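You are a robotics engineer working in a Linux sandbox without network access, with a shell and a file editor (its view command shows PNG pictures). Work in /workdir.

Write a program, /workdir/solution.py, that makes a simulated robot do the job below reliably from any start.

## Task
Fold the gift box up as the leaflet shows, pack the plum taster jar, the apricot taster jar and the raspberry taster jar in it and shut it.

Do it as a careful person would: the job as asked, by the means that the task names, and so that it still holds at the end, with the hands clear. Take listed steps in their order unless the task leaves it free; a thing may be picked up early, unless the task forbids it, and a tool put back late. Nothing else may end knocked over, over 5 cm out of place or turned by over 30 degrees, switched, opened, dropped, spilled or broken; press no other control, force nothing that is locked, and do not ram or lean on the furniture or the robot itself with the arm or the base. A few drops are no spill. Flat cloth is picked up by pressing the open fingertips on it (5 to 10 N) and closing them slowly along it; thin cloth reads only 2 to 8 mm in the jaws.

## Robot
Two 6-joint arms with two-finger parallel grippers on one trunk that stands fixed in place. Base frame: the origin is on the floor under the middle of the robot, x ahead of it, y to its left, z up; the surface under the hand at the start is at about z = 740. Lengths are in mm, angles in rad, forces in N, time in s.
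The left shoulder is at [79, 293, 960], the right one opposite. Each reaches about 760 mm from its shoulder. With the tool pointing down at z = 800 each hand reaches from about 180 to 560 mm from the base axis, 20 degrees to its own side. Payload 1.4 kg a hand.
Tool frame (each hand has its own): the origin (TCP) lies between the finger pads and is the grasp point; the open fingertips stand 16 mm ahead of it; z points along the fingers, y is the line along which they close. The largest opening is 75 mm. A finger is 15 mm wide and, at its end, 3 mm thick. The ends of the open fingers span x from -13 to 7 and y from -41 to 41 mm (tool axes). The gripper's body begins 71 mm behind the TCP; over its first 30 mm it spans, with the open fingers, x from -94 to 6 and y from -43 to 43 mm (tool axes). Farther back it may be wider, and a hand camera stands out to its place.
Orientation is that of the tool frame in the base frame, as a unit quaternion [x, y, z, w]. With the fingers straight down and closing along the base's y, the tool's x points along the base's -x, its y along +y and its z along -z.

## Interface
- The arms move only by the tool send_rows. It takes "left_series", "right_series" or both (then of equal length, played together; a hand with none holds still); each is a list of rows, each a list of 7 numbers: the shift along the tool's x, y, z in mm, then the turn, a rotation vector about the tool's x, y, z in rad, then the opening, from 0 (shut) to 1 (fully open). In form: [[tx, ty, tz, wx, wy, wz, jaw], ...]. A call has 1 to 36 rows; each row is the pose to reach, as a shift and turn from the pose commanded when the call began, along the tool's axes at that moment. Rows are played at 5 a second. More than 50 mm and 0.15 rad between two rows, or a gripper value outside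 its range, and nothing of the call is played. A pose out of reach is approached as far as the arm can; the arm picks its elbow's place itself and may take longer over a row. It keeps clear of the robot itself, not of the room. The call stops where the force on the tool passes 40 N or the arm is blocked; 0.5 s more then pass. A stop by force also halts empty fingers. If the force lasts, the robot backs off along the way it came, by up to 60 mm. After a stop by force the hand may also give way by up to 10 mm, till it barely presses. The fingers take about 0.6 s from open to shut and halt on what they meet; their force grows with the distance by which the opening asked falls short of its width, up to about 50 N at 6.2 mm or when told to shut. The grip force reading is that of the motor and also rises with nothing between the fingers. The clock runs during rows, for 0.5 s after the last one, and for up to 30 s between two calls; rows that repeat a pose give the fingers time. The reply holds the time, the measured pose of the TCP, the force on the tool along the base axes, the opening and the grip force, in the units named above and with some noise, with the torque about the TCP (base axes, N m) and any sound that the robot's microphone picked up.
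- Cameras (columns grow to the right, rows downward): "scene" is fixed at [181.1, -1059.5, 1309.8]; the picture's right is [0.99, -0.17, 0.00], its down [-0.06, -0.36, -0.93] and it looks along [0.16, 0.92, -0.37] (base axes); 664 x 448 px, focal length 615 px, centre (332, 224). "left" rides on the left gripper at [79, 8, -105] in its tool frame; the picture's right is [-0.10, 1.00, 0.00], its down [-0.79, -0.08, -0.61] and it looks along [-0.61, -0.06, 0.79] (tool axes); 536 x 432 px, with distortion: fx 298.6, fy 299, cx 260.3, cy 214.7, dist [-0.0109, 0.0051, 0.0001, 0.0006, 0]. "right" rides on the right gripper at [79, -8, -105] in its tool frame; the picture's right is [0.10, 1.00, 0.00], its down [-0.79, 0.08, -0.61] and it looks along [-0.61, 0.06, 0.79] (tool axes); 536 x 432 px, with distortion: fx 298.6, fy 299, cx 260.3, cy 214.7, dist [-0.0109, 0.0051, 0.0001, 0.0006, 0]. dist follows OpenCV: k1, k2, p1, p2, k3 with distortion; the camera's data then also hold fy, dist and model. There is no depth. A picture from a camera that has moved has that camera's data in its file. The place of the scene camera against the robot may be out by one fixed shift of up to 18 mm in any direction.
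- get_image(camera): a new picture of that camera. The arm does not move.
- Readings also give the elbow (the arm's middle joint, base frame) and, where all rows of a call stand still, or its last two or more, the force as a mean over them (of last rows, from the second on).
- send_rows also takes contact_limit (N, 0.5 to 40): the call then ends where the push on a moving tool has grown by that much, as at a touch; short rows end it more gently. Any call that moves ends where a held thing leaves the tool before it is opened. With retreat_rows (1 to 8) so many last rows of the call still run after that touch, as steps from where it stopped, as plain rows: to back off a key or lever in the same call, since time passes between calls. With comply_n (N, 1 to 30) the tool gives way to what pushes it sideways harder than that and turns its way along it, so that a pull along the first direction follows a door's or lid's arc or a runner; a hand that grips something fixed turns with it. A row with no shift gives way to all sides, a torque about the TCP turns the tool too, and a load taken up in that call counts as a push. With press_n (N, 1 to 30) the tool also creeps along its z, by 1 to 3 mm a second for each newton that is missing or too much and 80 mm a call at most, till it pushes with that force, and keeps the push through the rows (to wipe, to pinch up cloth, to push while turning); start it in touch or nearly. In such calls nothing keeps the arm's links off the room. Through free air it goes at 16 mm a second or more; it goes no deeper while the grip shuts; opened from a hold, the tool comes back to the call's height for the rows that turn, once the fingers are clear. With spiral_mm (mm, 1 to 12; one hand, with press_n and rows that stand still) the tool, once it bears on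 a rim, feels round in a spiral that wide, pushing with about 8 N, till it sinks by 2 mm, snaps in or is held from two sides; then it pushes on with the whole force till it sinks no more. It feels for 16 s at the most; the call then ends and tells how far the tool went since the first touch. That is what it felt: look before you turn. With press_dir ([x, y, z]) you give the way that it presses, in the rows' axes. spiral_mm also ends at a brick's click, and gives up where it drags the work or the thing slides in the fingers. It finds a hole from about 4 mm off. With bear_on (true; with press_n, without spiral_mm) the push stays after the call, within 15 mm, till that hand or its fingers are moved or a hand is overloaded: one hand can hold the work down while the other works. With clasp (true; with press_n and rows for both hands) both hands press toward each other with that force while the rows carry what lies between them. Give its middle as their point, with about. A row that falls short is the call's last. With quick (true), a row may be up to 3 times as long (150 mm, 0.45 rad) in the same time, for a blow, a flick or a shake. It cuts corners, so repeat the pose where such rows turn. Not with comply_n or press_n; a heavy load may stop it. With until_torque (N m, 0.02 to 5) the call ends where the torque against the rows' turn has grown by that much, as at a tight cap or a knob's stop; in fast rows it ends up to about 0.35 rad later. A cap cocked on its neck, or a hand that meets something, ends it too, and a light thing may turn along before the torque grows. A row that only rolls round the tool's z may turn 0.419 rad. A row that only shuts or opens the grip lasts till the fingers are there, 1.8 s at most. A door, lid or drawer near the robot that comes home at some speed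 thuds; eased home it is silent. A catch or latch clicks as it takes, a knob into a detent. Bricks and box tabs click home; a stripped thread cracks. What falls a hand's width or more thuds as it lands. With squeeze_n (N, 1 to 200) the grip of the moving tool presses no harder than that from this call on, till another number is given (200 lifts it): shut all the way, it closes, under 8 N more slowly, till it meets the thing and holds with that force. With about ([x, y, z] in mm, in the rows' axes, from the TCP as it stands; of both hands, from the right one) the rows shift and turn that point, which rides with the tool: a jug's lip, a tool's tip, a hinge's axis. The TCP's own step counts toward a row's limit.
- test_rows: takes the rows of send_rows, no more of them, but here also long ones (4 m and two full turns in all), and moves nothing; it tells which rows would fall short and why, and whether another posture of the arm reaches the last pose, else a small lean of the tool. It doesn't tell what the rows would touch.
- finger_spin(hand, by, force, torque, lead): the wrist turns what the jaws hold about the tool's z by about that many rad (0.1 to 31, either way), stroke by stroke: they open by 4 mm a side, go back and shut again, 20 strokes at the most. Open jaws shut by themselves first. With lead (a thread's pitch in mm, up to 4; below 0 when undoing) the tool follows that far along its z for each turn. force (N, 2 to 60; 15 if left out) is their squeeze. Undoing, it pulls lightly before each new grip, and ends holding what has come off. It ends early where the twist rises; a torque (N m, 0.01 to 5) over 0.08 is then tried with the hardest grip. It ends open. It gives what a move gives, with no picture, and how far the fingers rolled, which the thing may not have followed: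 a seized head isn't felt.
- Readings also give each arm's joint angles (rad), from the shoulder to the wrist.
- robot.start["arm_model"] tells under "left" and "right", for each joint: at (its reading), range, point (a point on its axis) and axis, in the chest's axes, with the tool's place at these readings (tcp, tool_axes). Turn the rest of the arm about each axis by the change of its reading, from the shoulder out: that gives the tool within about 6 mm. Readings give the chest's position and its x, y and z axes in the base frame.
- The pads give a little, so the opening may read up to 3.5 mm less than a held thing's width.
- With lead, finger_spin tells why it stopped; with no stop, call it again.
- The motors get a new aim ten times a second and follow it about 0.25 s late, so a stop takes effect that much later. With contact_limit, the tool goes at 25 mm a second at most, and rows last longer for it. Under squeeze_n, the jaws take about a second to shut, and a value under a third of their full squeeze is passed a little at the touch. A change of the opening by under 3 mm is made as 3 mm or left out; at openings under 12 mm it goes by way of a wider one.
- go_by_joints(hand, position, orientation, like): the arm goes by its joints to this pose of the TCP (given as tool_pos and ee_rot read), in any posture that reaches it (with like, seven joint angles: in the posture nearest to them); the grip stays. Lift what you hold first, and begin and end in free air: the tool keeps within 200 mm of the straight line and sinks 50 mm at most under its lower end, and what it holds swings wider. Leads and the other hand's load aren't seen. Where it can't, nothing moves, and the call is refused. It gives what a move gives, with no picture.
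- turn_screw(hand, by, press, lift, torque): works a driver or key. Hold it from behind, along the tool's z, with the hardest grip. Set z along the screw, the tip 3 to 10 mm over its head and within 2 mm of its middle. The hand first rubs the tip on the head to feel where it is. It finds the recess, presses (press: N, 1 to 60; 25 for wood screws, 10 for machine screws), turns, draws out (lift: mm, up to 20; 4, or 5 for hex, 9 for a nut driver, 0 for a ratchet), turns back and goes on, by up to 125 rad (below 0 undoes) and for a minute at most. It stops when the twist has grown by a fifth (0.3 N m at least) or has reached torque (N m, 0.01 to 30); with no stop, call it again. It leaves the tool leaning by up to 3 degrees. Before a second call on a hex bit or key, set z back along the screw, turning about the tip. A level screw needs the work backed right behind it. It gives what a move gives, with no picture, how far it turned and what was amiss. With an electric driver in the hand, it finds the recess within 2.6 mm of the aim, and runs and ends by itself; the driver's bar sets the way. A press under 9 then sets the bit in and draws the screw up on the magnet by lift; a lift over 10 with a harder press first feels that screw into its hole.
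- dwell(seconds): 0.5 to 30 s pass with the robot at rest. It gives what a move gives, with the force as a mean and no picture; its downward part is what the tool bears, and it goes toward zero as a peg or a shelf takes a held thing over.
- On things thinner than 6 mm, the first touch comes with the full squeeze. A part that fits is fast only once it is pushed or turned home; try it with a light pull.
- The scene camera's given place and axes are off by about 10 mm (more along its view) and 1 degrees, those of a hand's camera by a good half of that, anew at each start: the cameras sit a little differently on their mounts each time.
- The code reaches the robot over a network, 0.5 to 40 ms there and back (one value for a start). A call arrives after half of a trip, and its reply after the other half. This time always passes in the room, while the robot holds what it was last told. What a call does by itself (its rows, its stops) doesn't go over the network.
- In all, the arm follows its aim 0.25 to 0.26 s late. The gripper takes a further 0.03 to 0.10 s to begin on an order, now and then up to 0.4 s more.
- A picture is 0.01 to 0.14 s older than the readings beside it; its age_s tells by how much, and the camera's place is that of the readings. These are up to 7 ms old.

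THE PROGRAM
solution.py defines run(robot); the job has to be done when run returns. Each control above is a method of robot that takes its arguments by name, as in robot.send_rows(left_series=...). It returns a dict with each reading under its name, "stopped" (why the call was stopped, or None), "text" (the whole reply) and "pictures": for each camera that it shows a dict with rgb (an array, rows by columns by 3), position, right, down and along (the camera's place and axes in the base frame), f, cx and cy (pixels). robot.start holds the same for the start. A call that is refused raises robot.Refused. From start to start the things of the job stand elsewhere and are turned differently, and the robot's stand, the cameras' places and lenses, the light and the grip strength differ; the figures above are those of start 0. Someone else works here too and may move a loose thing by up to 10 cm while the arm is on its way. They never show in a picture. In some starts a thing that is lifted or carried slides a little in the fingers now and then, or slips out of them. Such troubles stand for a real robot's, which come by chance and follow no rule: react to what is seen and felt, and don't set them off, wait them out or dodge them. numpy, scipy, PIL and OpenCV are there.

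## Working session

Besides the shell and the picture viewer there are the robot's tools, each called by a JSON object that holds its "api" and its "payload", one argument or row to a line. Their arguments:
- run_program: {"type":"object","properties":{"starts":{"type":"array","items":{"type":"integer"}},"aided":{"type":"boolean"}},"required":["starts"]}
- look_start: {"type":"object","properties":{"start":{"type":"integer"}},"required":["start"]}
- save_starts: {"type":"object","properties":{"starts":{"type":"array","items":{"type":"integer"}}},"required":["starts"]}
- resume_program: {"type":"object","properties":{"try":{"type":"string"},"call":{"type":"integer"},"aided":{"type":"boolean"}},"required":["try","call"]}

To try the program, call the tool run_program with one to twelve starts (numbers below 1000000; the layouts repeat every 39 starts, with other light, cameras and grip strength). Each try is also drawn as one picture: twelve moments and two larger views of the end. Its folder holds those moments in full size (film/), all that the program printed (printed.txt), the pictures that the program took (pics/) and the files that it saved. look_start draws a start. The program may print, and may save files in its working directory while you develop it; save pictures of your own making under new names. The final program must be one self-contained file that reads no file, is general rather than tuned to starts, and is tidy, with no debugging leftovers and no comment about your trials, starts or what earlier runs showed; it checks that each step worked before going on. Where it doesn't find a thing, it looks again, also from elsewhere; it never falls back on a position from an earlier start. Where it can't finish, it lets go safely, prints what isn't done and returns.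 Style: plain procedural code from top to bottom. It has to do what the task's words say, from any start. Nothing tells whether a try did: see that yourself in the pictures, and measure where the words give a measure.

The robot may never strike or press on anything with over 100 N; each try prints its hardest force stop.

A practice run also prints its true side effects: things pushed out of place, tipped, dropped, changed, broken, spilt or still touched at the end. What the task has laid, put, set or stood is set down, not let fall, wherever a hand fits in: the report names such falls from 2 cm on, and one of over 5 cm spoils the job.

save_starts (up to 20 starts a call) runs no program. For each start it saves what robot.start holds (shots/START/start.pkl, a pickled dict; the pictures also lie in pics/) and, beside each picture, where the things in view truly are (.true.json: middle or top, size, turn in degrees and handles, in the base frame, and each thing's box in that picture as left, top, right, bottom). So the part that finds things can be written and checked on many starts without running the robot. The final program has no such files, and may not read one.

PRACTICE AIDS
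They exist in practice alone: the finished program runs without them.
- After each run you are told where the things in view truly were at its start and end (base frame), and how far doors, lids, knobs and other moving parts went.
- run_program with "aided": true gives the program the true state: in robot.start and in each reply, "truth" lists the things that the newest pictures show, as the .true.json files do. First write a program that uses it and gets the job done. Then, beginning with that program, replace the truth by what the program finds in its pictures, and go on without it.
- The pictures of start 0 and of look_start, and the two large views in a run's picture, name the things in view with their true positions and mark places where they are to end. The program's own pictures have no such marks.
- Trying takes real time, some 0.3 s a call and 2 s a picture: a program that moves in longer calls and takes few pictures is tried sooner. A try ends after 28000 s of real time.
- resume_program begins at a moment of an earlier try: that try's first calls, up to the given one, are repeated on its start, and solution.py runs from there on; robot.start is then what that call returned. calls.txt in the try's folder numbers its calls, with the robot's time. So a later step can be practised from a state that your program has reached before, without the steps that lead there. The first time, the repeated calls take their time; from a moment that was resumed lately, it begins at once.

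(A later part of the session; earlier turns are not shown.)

```bash
cd /workdir; ls; wc -l src/*; cat mk2
```

```text
__pycache__
bak
belief.sh
dev
dry.py
dry2.py
dry3.py
ident.pkl
m0.png
m12.png
m24.png
m36.png
mk
mk2
mont.py
pics
pr.sh
runs
shots
sm.py
solution.py
src
start0
state.sh
summ.py
t.png
   243 src/a_geom.py
   155 src/b_move.py
     1 src/bel.py
   408 src/c_see.py
     1 src/cheat.py
   167 src/d_fold.py
   180 src/d_prep.py
   109 src/dbg.py
   147 src/e_side.py
   165 src/f_lid.py
     2 src/on.py
     8 src/prim.py
     1 src/sta.py
    31 src/x1.py
    16 src/x10.py
     3 src/x11.py
    21 src/x12.py
    10 src/x13.py
    22 src/x2.py
     4 src/x3.py
    13 src/x4.py
    16 src/x5.py
    11 src/x6.py
     8 src/x7.py
    10 src/x8.py
     9 src/x9.py
  1761 total
#!/bin/bash
cd /workdir; cat src/a_geom.py src/b_move.py src/c_see.py src/d_prep.py src/d_fold.py src/e_side.py src/f_lid.py $(for f in "$@"; do echo src/$f.py; done) > solution.py; python3 -m py_compile solution.py
```

```bash
cd /workdir; cat src/a_geom.py src/b_move.py
```

```text
import re

import cv2
import numpy as np
from scipy.spatial.transform import Rotation

HANDS = ('left', 'right')
SIDE = {'left': 1, 'right': -1}
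OTHER = {'left': 'right', 'right': 'left'}
TABLE = 740.0
S = {}


# ---------------------------------------------------------------- geometry

def V(*a):
    return np.array(a, float)


def unit(v):
    return v / np.maximum(np.linalg.norm(v, axis=-1, keepdims=True), 1e-9)


def norm(v):
    return float(np.linalg.norm(v))


def sincos(degrees):
    return np.sin(np.radians(degrees)), np.cos(np.radians(degrees))


def wrap(degrees):
    return (degrees + 180) % 360 - 180


def rx(degrees):
    s, c = sincos(degrees)
    return V((1, 0, 0), (0, c, -s), (0, s, c))


def ry(degrees):
    s, c = sincos(degrees)
    return V((c, 0, s), (0, 1, 0), (-s, 0, c))


def rz(degrees):
    s, c = sincos(degrees)
    return V((c, -s, 0), (s, c, 0), (0, 0, 1))


def turn(vector):
    return cv2.Rodrigues(np.array(vector, float))[0]


def turn_vector(R):
    return Rotation.from_matrix(R).as_rotvec()


ZERO, UP, LEVEL = V(0, 0, 0), V(0, 0, 1), V(1, 1, 0)
DOWN = np.diag([-1., 1, -1])


def tool(yaw=0, lean_x=0, lean_y=0):
    """Fingers down, closing along y, turned by yaw; then leaned so that they point toward +x and +y."""
    return rx(lean_y) @ ry(-lean_x) @ rz(yaw) @ DOWN


# ---------------------------------------------------------------- the arms

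Q_MIN = V(-2.5, -1.53, 0.55, -1.535, -1.535, -2.059)
Q_MAX = V(2.5, 2.05, 3.054, 1.535, 1.535, 2.059)
STIFFNESS = V(72, 72, 72, 9.6, 9.7, 10)
FRICTION_LAG = V(4, 10, 8, 4, 5, 5) / 1000


def shoulder(hand):
    return V(60, 300 * SIDE[hand], 960)


def chain(hand, q):
    """Tool position and axes, and the joints' places and axes."""
    a = np.degrees(q)
    R1 = rz(a[0])
    R2 = R1 @ ry(a[1])
    R3 = R2 @ ry(a[2] - 90)
    R4 = R3 @ ry(a[3] - 90)
    R5 = R4 @ rx(a[4])
    R6 = R5 @ rz(a[5])
    places = np.cumsum([shoulder(hand), R1 @ [20, 0, 0], R2 @ [0, 0, 264], R3 @ [245, 0, 60],
                        R4 @ [0, 0, -74], ZERO], axis=0)
    axes = V(R1[:, 2], R1[:, 1], R1[:, 1], R1[:, 1], R4[:, 0], R5[:, 2])
    return places[-1] + R6 @ [-44, 0, -166.3], R6 @ DOWN, places, axes


def jacobian(hand, q, point):
    places, axes = chain(hand, q)[2:]
    return np.cross(axes, point - places).T


def joints_for(hand, p, R):
    """Joint angles for a tool pose; a pose too far away gives the stretched arm."""
    w = p + R @ [-44, 0, -166.3] - shoulder(hand)
    q1 = np.arctan2(w[1], w[0])
    M = rz(-np.degrees(q1)) @ R @ DOWN
    pitch = np.arctan2(M[0, 2], M[2, 2])
    u, v = np.hypot(w[0], w[1]) - 20 + 74 * np.sin(pitch), w[2] + 74 * np.cos(pitch)
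    fore = np.hypot(245, 60)
    bend = np.arccos(np.clip((u * u + v * v - 264 ** 2 - fore ** 2) / (2 * 264 * fore), -1, 1))
    q2 = np.arctan2(u, v) - np.arctan2(fore * np.sin(bend), 264 + fore * np.cos(bend))
    q3 = bend + np.arctan2(60, 245)
    return V(q1, q2, q3, pitch + np.pi - q2 - q3, -np.arcsin(np.clip(M[1, 2], -1, 1)), np.arctan2(M[1, 0], M[1, 1]))


def read_pose(hand):
    reply = S['reply']
    return V(*reply[hand + '_tool_pos']), Rotation.from_quat(reply[hand + '_ee_rot']).as_matrix()


def opening(hand):
    return S['reply'][hand + '_opening']


# ---------------------------------------------------------------- the blank

def mirrored(half):
    return half + [(-x, y) for x, y in half[::-1]]


def make_panels():
    """name: (parent, a point of its crease, the way it extends from there, outline on the flat blank)."""
    notch = [(10.2 * np.cos(a), -108.7 + 10.2 * np.sin(a)) for a in np.radians([75, 45, 20, 0])]
    tuck = [(83.8, 213.7), (83.2, 243), (81.3, 250), (76.5, 257.5), (70, 262), (62, 264)]
    ear = [(94.9, 57.5), (141.5, 57.5), (145.3, 61.3), (145.3, 91.3), (121, 105.5), (94.9, 107.5)]
    wing = [(87.1, 112), (95, 113.3), (102, 116.5), (110, 122.3), (117, 129.5), (126, 142), (133.5, 155.5),
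            (133.5, 191.8), (87.1, 208)]
    panels = {'base': (None, (0, 0), (0, 0), mirrored([(98.3, -54), (98.3, 54)])),
              'front': ('base', (0, -54), (0, -1), mirrored(notch + [(94.9, -108.7), (94.9, -54)])),
              'back': ('base', (0, 54), (0, 1), mirrored([(94.9, 54), (94.9, 109)])),
              'lid': ('back', (0, 109), (0, 1), mirrored([(87.1, 109), (87.1, 213.7)])),
              'tuck': ('lid', (0, 213.7), (0, 1), mirrored(tuck))}
    for s, side in ((-1, 'left '), (1, 'right ')):
        for name, parent, crease, outline in [
                ('front ear', 'front', 94.9, [(x, -y) for x, y in ear[::-1]]),
                ('back ear', 'back', 94.9, ear),
                ('wing', 'lid', 87.1, wing),
                ('outer', 'base', 98.3, [(98.3, -55.3), (153.3, -55.3), (153.3, 55.3), (98.3, 55.3)]),
                ('top', side + 'outer', 153.3, [(153.3, -52), (160.1, -52), (160.1, 52), (153.3, 52)]),
                ('inner', side + 'top', 160.1, [(160.1, -52), (213.2, -48.8), (213.2, 48.8), (160.1, 52)])]:
            panels[side + name] = (parent, (s * crease, 0), (s, 0), [(s * x, y) for x, y in outline[::s]])
    return panels


def along(points, step):
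    """Evenly spaced points on a polyline, with their tangents."""
    P, T = [], []
        n = max(1, round(norm(b - a) / step))
        P += [a + (b - a) * (i + .5) / n for i in range(n)]
        T += [unit(b - a)] * n
    return np.array(P), np.array(T)


PANELS = make_panels()
CREASES = list(PANELS)[1:]
OUTLINES = {name: V(*[(x, y, 0) for x, y in panel[3] + panel[3][:1]]) for name, panel in PANELS.items()}
HUB = V(0, 50, 0)
RIMS = {name: along(outline, 5) for name, outline in OUTLINES.items()}


def folded(angles):
    """Turn and shift of every panel, from the flat blank to the box with these crease angles."""
    frames = {'base': (np.eye(3), ZERO)}
    for name, angle in zip(CREASES, np.radians(angles)):
        parent, (x, y), (dx, dy), _ = PANELS[name]
        R, t = frames[parent]
        M, pivot = turn((dy * angle, -dx * angle, 0)), V(x, y, 1.5)
        frames[name] = (R @ M, t + R @ (pivot - M @ pivot))
    return frames


# ---------------------------------------------------------------- what is believed
# One Gaussian belief holds the box's pose (x, y, yaw), its crease angles, the error of the scene camera's
# pose and, for each arm, its joint offsets, the error of its mount, of its camera's aim and the joints' play.

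BOX = np.arange(3)
FOLD = {name: 3 + i for i, name in enumerate(CREASES)}
FOLDS = np.arange(3, 19)
ERRORS = {'scene': np.arange(19, 25), 'left': np.arange(25, 46), 'right': np.arange(46, 67)}
PLAY = V(5, 2, 2, 2, 3, 2) / 1000


def first_belief():
    root = np.zeros((67, 67))
    root[BOX, BOX] = 20, 20, 4
    root[FOLDS, FOLDS] = .3
    root[ERRORS['scene'], ERRORS['scene']] = [12] * 3 + [.015] * 3
    for hand in HANDS:
        e, home = ERRORS[hand], V(330, 200 * SIDE[hand], 900)
        root[e, e] = np.r_[.012, .015, .015, .045, .045, .045, [6] * 3, [.008] * 3, [.012] * 3, PLAY]
        root[np.ix_(e[6:9], e[:6])] = -jacobian(hand, joints_for(hand, home, DOWN), home) @ root[np.ix_(e[:6], e[:6])]
    S['x'], S['cov'] = np.zeros(67), root @ root.T


def loosen(index, spread, value=None):
    """Widens the belief about these values; with a value it forgets the old ones."""
    if value is not None:
        S['x'][index] = value
        S['cov'][index, :] = 0
        S['cov'][:, index] = 0
    S['cov'][index, index] += np.square(spread)


def true_pose(hand, q, x):
    e = x[ERRORS[hand]]
    p, R = chain(hand, q + e[:6] + e[15:])[:2]
    M = turn(e[9:12])
    return shoulder(hand) + e[6:9] + M @ (p - shoulder(hand)), M @ R


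def joints_to_read(hand, p, R):
    e = S['x'][ERRORS[hand]]
    M = turn(e[9:12]).T
    return joints_for(hand, shoulder(hand) + M @ (p - shoulder(hand) - e[6:9]), M @ R) - e[:6] - e[15:]


def hand_pose(hand):
    return true_pose(hand, joints_for(hand, *read_pose(hand)), S['x'])


def fold(name):
    return S['x'][FOLD[name]]


def box_axes():
    return rz(S['x'][2])


def on_box(x, y, z):
    return V(S['x'][0], S['x'][1], TABLE) + box_axes() @ V(x, y, z)


def in_box(point):
    return (point - on_box(0, 0, 0)) @ box_axes()


# ---------------------------------------------------------------- moving
# A waypoint puts the tool's point t at P with the axes R and the jaws' gap, and pushes there with the force F.
# What it leaves out stays as it is. v is the longest step per row and n the least number of rows.

TIP = V(-2, 0, 16)


def to(P=None, R=None, gap=None, F=None, t=None, v=20, n=1):
    return dict(P=P, R=R, gap=gap, F=F, t=t, v=v, n=n)


def at(hand):
    p, R = hand_pose(hand)
    return p + R @ S['aim'][hand]['t']


def take_up_readings(hand):
    """Makes the hand's present pose its aim, as the robot does after a stop."""
    p, R = hand_pose(hand)
    S['sent'][hand] = read_pose(hand)
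    S['lag'][hand] = np.zeros(6)
    S['aim'][hand].update(P=p + R @ S['aim'][hand]['t'], R=R, F=ZERO)


def steps(start, waypoints):
    a, out = dict(start), []
    for w in waypoints:
        if w['t'] is not None:
            a.update(P=a['P'] + a['R'] @ (w['t'] - a['t']), t=w['t'])
        b = {key: a[key] if w[key] is None else w[key] for key in a}
        spin = turn_vector(a['R'].T @ b['R'])
        n = int(np.ceil(max(w['n'], norm(b['P'] - a['P']) / w['v'], norm(spin) / .12, norm(b['F'] - a['F']) / 4) - 1e-6))
        for u in np.arange(1, n + 1) / n:
            out.append({key: a[key] + (b[key] - a[key]) * u for key in ('P', 'gap', 'F', 't')})
            out[-1]['R'] = a['R'] @ turn(spin * u)
        a = b
    return out


def step_joints(hand, step):
    return joints_to_read(hand, step['P'] - step['R'] @ step['t'], step['R'])


def slack(hand, P, R, t=TIP):
    """How far the joints stay from their limits in this pose (rad)."""
    q = step_joints(hand, dict(P=P, R=R, t=t))
    return min((q - Q_MIN).min(), (Q_MAX - q).min())


def commands(hand, waypoints):
    """The poses to command so that the soft, sticky joints follow the waypoints and press as asked."""
    before, out = step_joints(hand, S['aim'][hand]), []
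    for step in steps(S['aim'][hand], waypoints):
        q = step_joints(hand, step)
        S['lag'][hand] = np.clip(S['lag'][hand] + 3 * (q - before), -FRICTION_LAG, FRICTION_LAG)
        give = jacobian(hand, q, step['P']).T @ step['F'] / 1000 / STIFFNESS
        out.append((*chain(hand, np.clip(q + S['lag'][hand] + give, Q_MIN, Q_MAX))[:2], step['gap']))
        before, S['aim'][hand] = q, step
    return out


def bridged(hand, poses):
    """The poses with as many between them as the limit on a row's length asks."""
    (p0, R0), out = S['sent'][hand], []
    for p, R, gap in poses:
        spin = turn_vector(R0.T @ R)
        n = int(max(norm(p - p0) / 48, norm(spin) / .145)) + 1
        out += [(p0 + (p - p0) * u, R0 @ turn(spin * u), gap) for u in np.arange(1, n + 1) / n]
        p0, R0 = p, R
    return out


def move(plans, carrying=False, **options):
    """Plays {hand: waypoints}; tells whether the move ran to its end."""
    paths = {hand: bridged(hand, commands(hand, waypoints)) for hand, waypoints in plans.items()}
    while paths:
        count, series = min(36, max(map(len, paths.values()))), {}
        for hand, path in paths.items():
            p0, R0 = S['sent'][hand]
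            series[hand + '_series'] = [[*map(float, (p - p0) @ R0), *map(float, turn_vector(R0.T @ R)), float(gap / 75)]
                                        for p, R, gap in (path + path[-1:] * count)[:count]]
        S['reply'] = S['robot'].send_rows(**series, **options)
        S['clicks'] += S['reply']['text'].count('click')
        stop = S['reply']['stopped'] or ''
        short = ' '.join(text for key, text in S['reply'].items() if 'out of reach' in key)
        row = re.search(r'row (\d+)', stop or short)
        count = int(row[1]) if row else count
        for hand, path in paths.items():
            S['sent'][hand] = path[:count][-1][:2]
        paths = {hand: path[count:] for hand, path in paths.items() if path[count:]}
        if 'held thing left' in stop and not carrying:
            for hand in HANDS:
                poses = paths.get(hand, [(*S['sent'][hand], S['aim'][hand]['gap'])])
                S['sent'][hand] = read_pose(hand)
                paths[hand] = bridged(hand, poses)
        elif stop or short and 'short by 0.0 mm' not in short:
            for hand in HANDS if stop else plans:
                take_up_readings(hand)
            return False
    return True


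class Halted(Exception):
    """A move that the following ones depend on has ended early."""


def go(hand, *waypoints, **options):
    if not move({hand: waypoints}, **options):
        raise Halted


def missing_force(hand):
    """The level force that it would take to bring the hand from where it is held back to its aim."""
    J = jacobian(hand, step_joints(hand, S['aim'][hand]), S['aim'][hand]['P'])
    return 1000 * np.linalg.solve(J / STIFFNESS @ J.T, (S['aim'][hand]['P'] - at(hand)) * LEVEL) * LEVEL


def open_jaws(hand, gap):
    S['aim'][hand]['gap'] = gap
    move({hand: [to(n=3)]}, squeeze_n=200)


def swing(hand, P, R):
    """Goes by the joints through free air, which also sets the commanded pose exactly."""
    aim = dict(S['aim'][hand], P=P, R=R, F=ZERO, t=TIP)
    p, R = chain(hand, step_joints(hand, aim))[:2]
    S['reply'] = S['robot'].go_by_joints(hand=hand, position=p.tolist(), orientation=Rotation.from_matrix(R).as_quat().tolist())
    S['aim'][hand], S['sent'][hand], S['lag'][hand] = aim, (p, R), np.zeros(6)


def rest(hand, gap=None):
    return to(V(270, 320 * SIDE[hand], 930), DOWN, gap, ZERO, TIP, v=45)


def withdraw():
    """Lets go and brings both hands out of the box's way, first along their fingers, then up."""
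    move({hand: [to(F=ZERO)] for hand in HANDS})
    for hand in sorted(HANDS, key=lambda hand: -at(hand)[2]):
        if 3 < opening(hand) < 65:
            open_jaws(hand, opening(hand) + 10)
        P = S['aim'][hand]['P'] - 60 * S['aim'][hand]['R'][:, 2]
        if norm(P - rest(hand)['P']) > 80:
            move({hand: [to(P), to(P * LEVEL + 970 * UP, tool(0, 25), t=TIP, v=30)]})
        move({hand: [to(V(330, 280 * SIDE[hand], 970), tool(0, 20), v=45), rest(hand)]})


def wake(robot):
    S.update(robot=robot, reply=robot.start, sent={}, lag={}, mount={}, clicks=0, latched={},
             aim={hand: dict(gap=75., t=TIP) for hand in HANDS})
    first_belief()
    for hand in HANDS:
        take_up_readings(hand)
        S['mount'][hand] = fit_mount(robot.start['pictures'][hand], *read_pose(hand), opening(hand))
```

```bash
cd /workdir; cat src/d_prep.py src/d_fold.py
```

```text
# ---------------------------------------------------------------- the jars

GRIP_HEIGHT = 35


def bearing(hand, place):
    d = place[:2] - shoulder(hand)[:2]
    return np.degrees(np.arctan2(d[1], d[0]))


def distance(hand, place):
    return np.linalg.norm(place[..., :2] - shoulder(hand)[:2], axis=-1)


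def hand_for(jar):
    return 'left' if jar[1] > -30 else 'right'


def pick(hand, jar, pitch):
    """Looks at the jar from close by and grips it; gives its place, or None if it is not in the jaws."""
    for _ in range(3):
        R = rz(bearing(hand, jar)) @ tool(0, pitch)
        move({hand: [to(jar + GRIP_HEIGHT * UP - 80 * R[:, 2], R, 75, ZERO, ZERO, v=45), to()]})
        jar, before = find_jar_near(snap(hand), jar), jar; st(f'jar {jar} {before}')
        if jar is None or hand_for(jar) != hand and distance(hand, jar) > 520:
            break
        if norm(jar - before) < 20:
            P = jar + GRIP_HEIGHT * UP
            if move({hand: [to(P - 45 * R[:, 2]), to(P - 12 * R[:, 2], v=15), to(P, v=6), to()]}):
                move({hand: [to(gap=0, n=2), to(n=3)]}, squeeze_n=30); st('picked', hand)
                if holding(hand):
                    return jar
            break
    back_off(hand)
    return None


def holding(hand):
    return 33 < opening(hand) < 50


def back_off(hand):
    open_jaws(hand, 75)
    move({hand: [to(at(hand) + 80 * UP, F=ZERO), rest(hand)]})


def carry(hand, jar, way):
    """Carries the jar along the way; where that is stopped, it puts the jar back. Tells whether it has arrived."""
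    R = S['aim'][hand]['R']
    arrived = move({hand: way}, carrying=True) and holding(hand); st('carried', hand)
    if not arrived and holding(hand):
        move({hand: [to(at(hand) * LEVEL + 850 * UP), to(jar + 110 * UP, R), *set_down(jar + GRIP_HEIGHT * UP)]}, carrying=True)
    move({hand: [to(F=ZERO)]})
    return arrived


def set_down(P):
    return [to(P + 8 * UP, v=12), to(P - 2 * UP, v=4), to(F=-2 * UP), to()]


def parked(jar):
    return abs(jar[1]) > 395 and jar[0] > 320 and 330 < distance(hand_for(jar), jar) < 520


def gap_to_way(place, a, b):
    u = np.clip(((place - a) * (b - a)).sum(-1) / (((b - a) ** 2).sum(-1) + 1), 0, 1)
    return np.linalg.norm(place - a - (b - a) * u[..., None], axis=-1)


def park(jar, others):
    """Carries a jar, low over the table, to the nearest free place beside the room that the folding needs."""
    hand = hand_for(jar)
    reach, pitch = distance(hand, ROOM), np.interp(distance(hand, jar), (230, 300, 465, 610), (-6, 10, 10, 42))
    good = (cv2.erode(S['free'], np.ones((17, 17))) > 0) & (np.abs(ROOM[..., 1] * SIDE[hand] - 490) <= 70) & (ROOM[..., 0] >= 340)
    good &= (reach > 350) & (reach < min(495, 455 + 4 * pitch))
    cost = np.linalg.norm(ROOM - jar, axis=2) + 1e4 * ~good
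    for other in others:
        cost += 1e4 * (np.linalg.norm(ROOM - other, axis=2) < 110) + 100 * (gap_to_way(other, jar, ROOM) < 90)
    goal = ROOM.reshape(-1, 3)[cost.argmin()]
    jar = pick(hand, jar, pitch) if cost.min() < 1e4 else None
    if jar is not None:
        lift = GRIP_HEIGHT + (50 if any(gap_to_way(other, jar, goal) < 90 for other in others) else 16)
        carry(hand, jar, [to(jar + lift * UP, F=UP, v=12), to(goal + lift * UP, rz(bearing(hand, goal)) @ tool(0, pitch), v=30),
                          *set_down(goal + GRIP_HEIGHT * UP)])
        back_off(hand)


def clear_the_room():
    for _ in range(8):
        jars = sorted(jars_on_table(3), key=lambda jar: (parked(jar), distance(hand_for(jar), jar)))
        if len(jars) < 3 or parked(jars[0]):
            break
        go_to_rest()
        park(jars[0], jars[1:])
    go_to_rest()
    return len(jars) == 3 and parked(jars[0])


# ---------------------------------------------------------------- placing the flat blank

PRESS_POINTS = V(*[(x, y, 3) for x in (-115, -70, 0, 70, 115) for y in (-80, -30, 30, 80)],
                 *[(x, 0, 3) for x in (-190, -150, 150, 190)], *[(x, y, 3) for x in (-60, 0, 60) for y in (130, 180, 235)])


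def placed(pose, points):
    return V(pose[0], pose[1], TABLE) + points @ rz(pose[2]).T


def between(a, b, shift, spin):
    """The pose on the way from a to b, with these shares of the hub's shift and of the turn about the hub."""
    yaw = a[2] + spin * wrap(b[2] - a[2])
    return V(*((1 - shift) * placed(a, HUB) + shift * placed(b, HUB) - rz(yaw) @ HUB)[:2], yaw)


def off_by(goal):
    return max(norm(S['x'][:2] - goal[:2]), 3.5 * abs(wrap(S['x'][2] - goal[2])))


def room_round(pose):
    return S['room'][cell(placed(pose, np.vstack([RIMS[name][0] for name in PANELS])))].min()


def plan_drag(goal):
    """The longest part of the way that two fingers can make without the blank meeting anything, and their points."""
    start = S['x'][BOX]
    ends = [between(start, goal - V(short, 0, 0), shift, spin)
            for short in (0, 30) for shift in (0, .3, .6, 1) for spin in (0, .25, .5, .75, 1)]
    for end in sorted(ends, key=lambda end: norm(placed(goal, HUB) - placed(end, HUB)) + 3.5 * abs(wrap(goal[2] - end[2]))):
        way = [between(start, end, u, u) for u in np.linspace(0, 1, 7)]
        P = V(*[placed(pose, PRESS_POINTS) for pose in way])
        alone = {hand: np.min([545 - distance(hand, P), P[..., 0] - max(275, S['near'] + 20), P[..., 1] * SIDE[hand] + 60], axis=(0, 1))
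                 for hand in HANDS}
        apart = P[:, :, None] - P[:, None]
        score = np.minimum(np.minimum(apart[..., 1] / 2 - 65, np.linalg.norm(apart, axis=3) - 170).min(0),
                           np.minimum(alone['left'][:, None], alone['right']))
        if off_by(end) > 8 and score.max() > 0 and min(map(room_round, way)) >= min(room_round(start), 10):
            return end, PRESS_POINTS[list(np.unravel_index(score.argmax(), score.shape))]
    return None, None


def drag(end, points, force=6):
    start = S['x'][BOX]
    count = int(np.linalg.norm(placed(end, points) - placed(start, points), axis=1).max() / 10) + 2
    way = V(*[placed(between(start, end, u, u), points) for u in np.linspace(0, 1, count + 1)])
    down, across, up = {}, {}, {}
    for hand, path in zip(HANDS, way.transpose(1, 0, 2)):
        axes = [rx(-12 * SIDE[hand]) @ rz(bearing(hand, P) / 2) @ tool(0, np.clip((distance(hand, P) - 400) / 4, 0, 35)) for P in path]
        down[hand] = [to(path[0] + 70 * UP, axes[0], 0, ZERO, TIP, v=45), *touch_down(path[0], force)]
        across[hand] = [to(b - 3 * UP, R, F=force * (.5 * (b - a) / max(norm(b - a), 3) - UP), v=45)
                        for a, b, R in zip(path, path[1:], axes[1:])] + [to(n=2)]
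        up[hand] = [to(F=ZERO, n=2), to(path[-1] + 70 * UP), rest(hand)]
    if move(down) and move(across):
        for _ in range(3):
            st('dragged', 'left'); st('dragged', 'right')
            if max(norm((S['aim'][hand]['P'] - at(hand)) * LEVEL) for hand in HANDS) < 4:
                break
            move({hand: [to(F=S['aim'][hand]['F'] + np.clip(missing_force(hand), -3, 3), n=3), to()] for hand in HANDS})
    move(up)
    S['x'][BOX] = end


def working_pose():
    """In front of the robot with the lid to one side, so that the hands can work on both long walls."""
    best = max(390, S['near'] + 80)
    return min((V(x, -55 * s, 90 - 90 * s) for s in (1, -1) for x in np.arange(best, 355, -5)),
               key=lambda pose: abs(wrap(pose[2] - S['x'][2])) + best - pose[0] + 30 * max(0, 16 - room_round(pose)))


def place_blank():
    goal = working_pose(); st(f'goal {goal}')
    for tolerance in (14, 14, 14, 18, 22, 26, 30, 30):
        if off_by(goal) < tolerance and S['x'][0] > 353:
            break
        end, points = plan_drag(goal); st(f'drag {end} {points is not None and points[:, :2].ravel()}')
        if end is None:
            break
        attempt(drag, end, points)
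    return off_by(goal) < 35


# ---------------------------------------------------------------- folding
# The work frame is the box's own, turned by quarter turns to lie nearest to the base frame. Its flaps then point
# to the left and right, and each is worked by the hand of its side. `out` counts toward that hand's side.

def work_axes():
    return rz((S['x'][2] + 45) % 90 - 45)


def spot(hand, ahead, out, z):
    return on_box(0, 0, 0) + work_axes() @ V(ahead, out * SIDE[hand], z)


def push(hand, ahead, out, up):
    return work_axes() @ V(ahead, out * SIDE[hand], up)


def leaning(hand, pitch, inward, yaw=0):
    """The fingers point ahead by `pitch` and toward the other hand's side by `inward`."""
    return work_axes() @ tool(yaw * SIDE[hand], pitch, -inward * SIDE[hand])


def outer_tip(hand, gap):
    return TIP + V(0, SIDE[hand] * gap / 2, 0)


def inner_tip(hand, gap):
    return TIP - V(0, SIDE[hand] * gap / 2, 0)


def touch_down(P, force):
    return [to(P + 10 * UP), to(P - 3 * UP, v=4.5), to(), to(F=-force * UP)]


def hold(hand, ahead, out, R, force=14, z=3):
    P = spot(hand, ahead, out, z)
    go(hand, to(P + 80 * UP, R, 0, ZERO, TIP, v=45), *touch_down(P, force))


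def arc(hand, ahead, crease, angle, radius, moment=0, z=1.5):
    """The waypoint on the underside of a flap that stands at this angle, pushing with the crease's moment."""
    s, c = sincos(angle)
    return dict(P=spot(hand, ahead, crease + radius * c + 1.5 * s, z + radius * s - 1.5 * c),
                F=push(hand, 0, -s, c) * moment / radius)


def face(name, x, y, z, angle, force=0):
    """The waypoint at a point of a panel folded to this angle, pushing on its outer face."""
    angles = S['x'][FOLDS]
    angles[CREASES.index(name)] = angle
    R, t = folded(angles)[name]
    return dict(P=on_box(*(R @ V(x, y, z) + t)), F=box_axes() @ R[:, 2] * force)


def prise(hand, ahead, pin_at, edge, pitch, roll):
    """Bends a flat flap up a little: one finger pins the card by its crease, the other grips its edge and rolls."""
    grip = edge - pin_at
    wide = min(75, grip + 11)
    go(hand, to(spot(hand, ahead, pin_at, 80), leaning(hand, pitch, 4), wide, ZERO, inner_tip(hand, wide), v=45),
       to(spot(hand, ahead, pin_at, 28)), to())
    if fit_box([snap(hand)], S['x'], (8, 4, 2)) < 30:
        return back_off(hand)
    pin = spot(hand, ahead, pin_at, 3)
    go(hand, *touch_down(pin, 20))
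    go(hand, to(pin - 3 * UP, gap=0, t=inner_tip(hand, grip), n=3), to(n=3), squeeze_n=16); st('shut', hand)
    held = S['aim'][hand]['gap'] = max(opening(hand) - roll / 6, 0)
    go(hand, to(R=leaning(hand, pitch, -roll), F=-16 * UP)); st('rolled', hand)
    go(hand, to(gap=min(75, held + 16), n=2), to(F=ZERO), to(pin + 35 * UP), squeeze_n=200)
    go(hand, to(spot(hand, ahead, edge + 20, 90), t=TIP, v=35), rest(hand))


def edge_height(name):
    R, t = folded(S['x'][FOLDS])[name]
    return (OUTLINES[name] @ R.T + t)[:, 2].max()


def wedge(hand, ahead, edge):
    return [to(spot(hand, ahead, edge + 30, 70), leaning(hand, 5, 45), 40, ZERO, outer_tip(hand, 40), v=45),
            to(spot(hand, ahead, edge + 14, 14)),
            to(spot(hand, ahead, edge + 10, 1.5), v=5), to(spot(hand, ahead, edge - 8, 1.5), v=5)]


def press_crease(hand, ahead, radius, pitch):
    """Presses an over-folded wall down from above, which sets its crease, and lets it rise again."""
    go(hand, to(arc(hand, ahead, 54, 143, radius)['P'], leaning(hand, pitch, 16), F=push(hand, 0, -1, -9)),
       to(arc(hand, ahead, 54, 152, radius)['P'], F=push(hand, 0, -3, -24)), to(n=6)); st('pressed', hand)
    go(hand, to(**arc(hand, ahead, 54, 143, radius, 200)),
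       *[to(**arc(hand, ahead, 54, a, radius), R=leaning(hand, pitch, 30)) for a in (130, 115, 100, 88)])


def hold_base(hand):
    hold(hand, 20, 35, leaning(hand, 5, 50), 20)


def leave_base(hand):
    go(hand, to(F=ZERO), to(spot(hand, 20, 50, 14)), to(spot(hand, 20, 200, 70), v=35), rest(hand))


def lift_lid(hand):
    """Swings lid and back wall up together, so that a finger fits behind the wall when they have sprung back."""
    hold_base(OTHER[hand]); st('hold', OTHER[hand])
    go(hand, *wedge(hand, -10, 263)); st('under', hand)
    go(hand, *[to(**arc(hand, -10, 54, a, r, 190), v=30) for a, r in (
        (2, 201), (5, 200), (10, 199), (16, 198), (24, 196), (32, 194), (40, 191), (50, 188), (60, 185), (70, 185),
        (80, 185), (90, 185), (100, 185), (108, 185))]); st('108', hand)
    go(hand, to(F=ZERO), *[to(**arc(hand, -10, 54, a, r), v=40) for a, r in ((95, 187), (80, 190), (65, 195), (60, 225), (58, 260))],
       to(spot(hand, -10, 290, 200), v=40), rest(hand))
    leave_base(OTHER[hand])


def fold_back_wall(hand):
    hold_base(OTHER[hand]); st('hold', OTHER[hand])
    go(hand, to(spot(hand, -10, 270, 100), leaning(hand, 5, 65), 0, ZERO, TIP, v=40), to(spot(hand, -10, 125, 35), v=30),
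       *[to(**arc(hand, -10, 54, a, 50, 200 * min(1, (a - 40) / 50)), R=leaning(hand, 5, 65 - (a - 50) * .35))
         for a in range(50, 141, 10)], to(F=push(hand, 0, -1, -6))); st('140', hand)
    leave_base(OTHER[hand]); st('alone', hand)
    press_crease(hand, -10, 49, 10)
    go(hand, to(spot(hand, -10, 110, 55), leaning(hand, 5, 50)), to(spot(hand, -10, 220, 90), v=35), rest(hand))


def over_lid(hand):
    """Waypoints from the hand's rest, over the standing lid, to above the base."""
    return [to(V(330, 250 * SIDE[hand], 1000), tool(0, 20), v=45), to(spot(hand, 10, -5, 240), leaning(hand, 33, 4), v=45),
            to(spot(hand, 15, -15, 170), leaning(hand, 24, 3), v=45), to(spot(hand, 5, -13, 90), leaning(hand, 16, -4), v=45),
            to(spot(hand, 5, 6, 40), leaning(hand, 7, -3))]


def fold_front_wall(hand):
    other = OTHER[hand]
    go(other, to(gap=0), *over_lid(other), to(R=leaning(other, 2, -1)),
       *touch_down(spot(other, 5, 7, 3), 23)); st('hold', other)

    def sweep(a, r, moment):
        gap = max(20, 40 - a / 4)
        return to(**arc(hand, -26, 54, a, r, moment), R=leaning(hand, min(25, 5 + a / 5), min(58, 45 + a / 8), min(25, a / 4)),
                  gap=gap, t=outer_tip(hand, gap))

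    go(hand, *wedge(hand, -26, 108)); st('under', hand)
    go(hand, *[sweep(a, max(43, 48 - a / 6), 195) for a in (8, 16, 24, 32, *range(40, 151, 10))], to(F=push(hand, 0, -1, -7))); st('140', hand)
    go(other, to(F=ZERO), *over_lid(other)[::-1], rest(other)); st('alone', hand)
    press_crease(hand, -26, 46, 8)
    go(hand, to(spot(hand, -26, 68, 75)), to(spot(hand, -26, 130, 100), v=35), rest(hand))


def lid_hand():
    return 'left' if abs(wrap(S['x'][2])) < 90 else 'right'


def raise_long_walls():
    back, front = lid_hand(), OTHER[lid_hand()]
    calibrate()
    survey()
    for _ in range(12):
        if min(fold('front'), fold('back')) > 78:
            break
        if edge_height('front') < 6:
            attempt(prise, front, 22, 46, 108.7, 12, 32, expect={'front': 11})
        elif edge_height('tuck') < 6 and fold('back') < 28:
            attempt(prise, back, -10, 205.7, 264, 15, 32, expect={'tuck': 12})
        elif fold('back') < 28:
            attempt(lift_lid, back, expect={'back': 43, 'lid': 2, 'tuck': 15})
        elif fold('back') <= 78:
            attempt(fold_back_wall, back, expect={'back': 83, 'lid': 2, 'tuck': 15, 'left back ear': -10, 'right back ear': -10})
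        else:
            attempt(fold_front_wall, front, expect={'front': 85, 'left front ear': -10, 'right front ear': -10})
    return min(fold('front'), fold('back')) > 70
```

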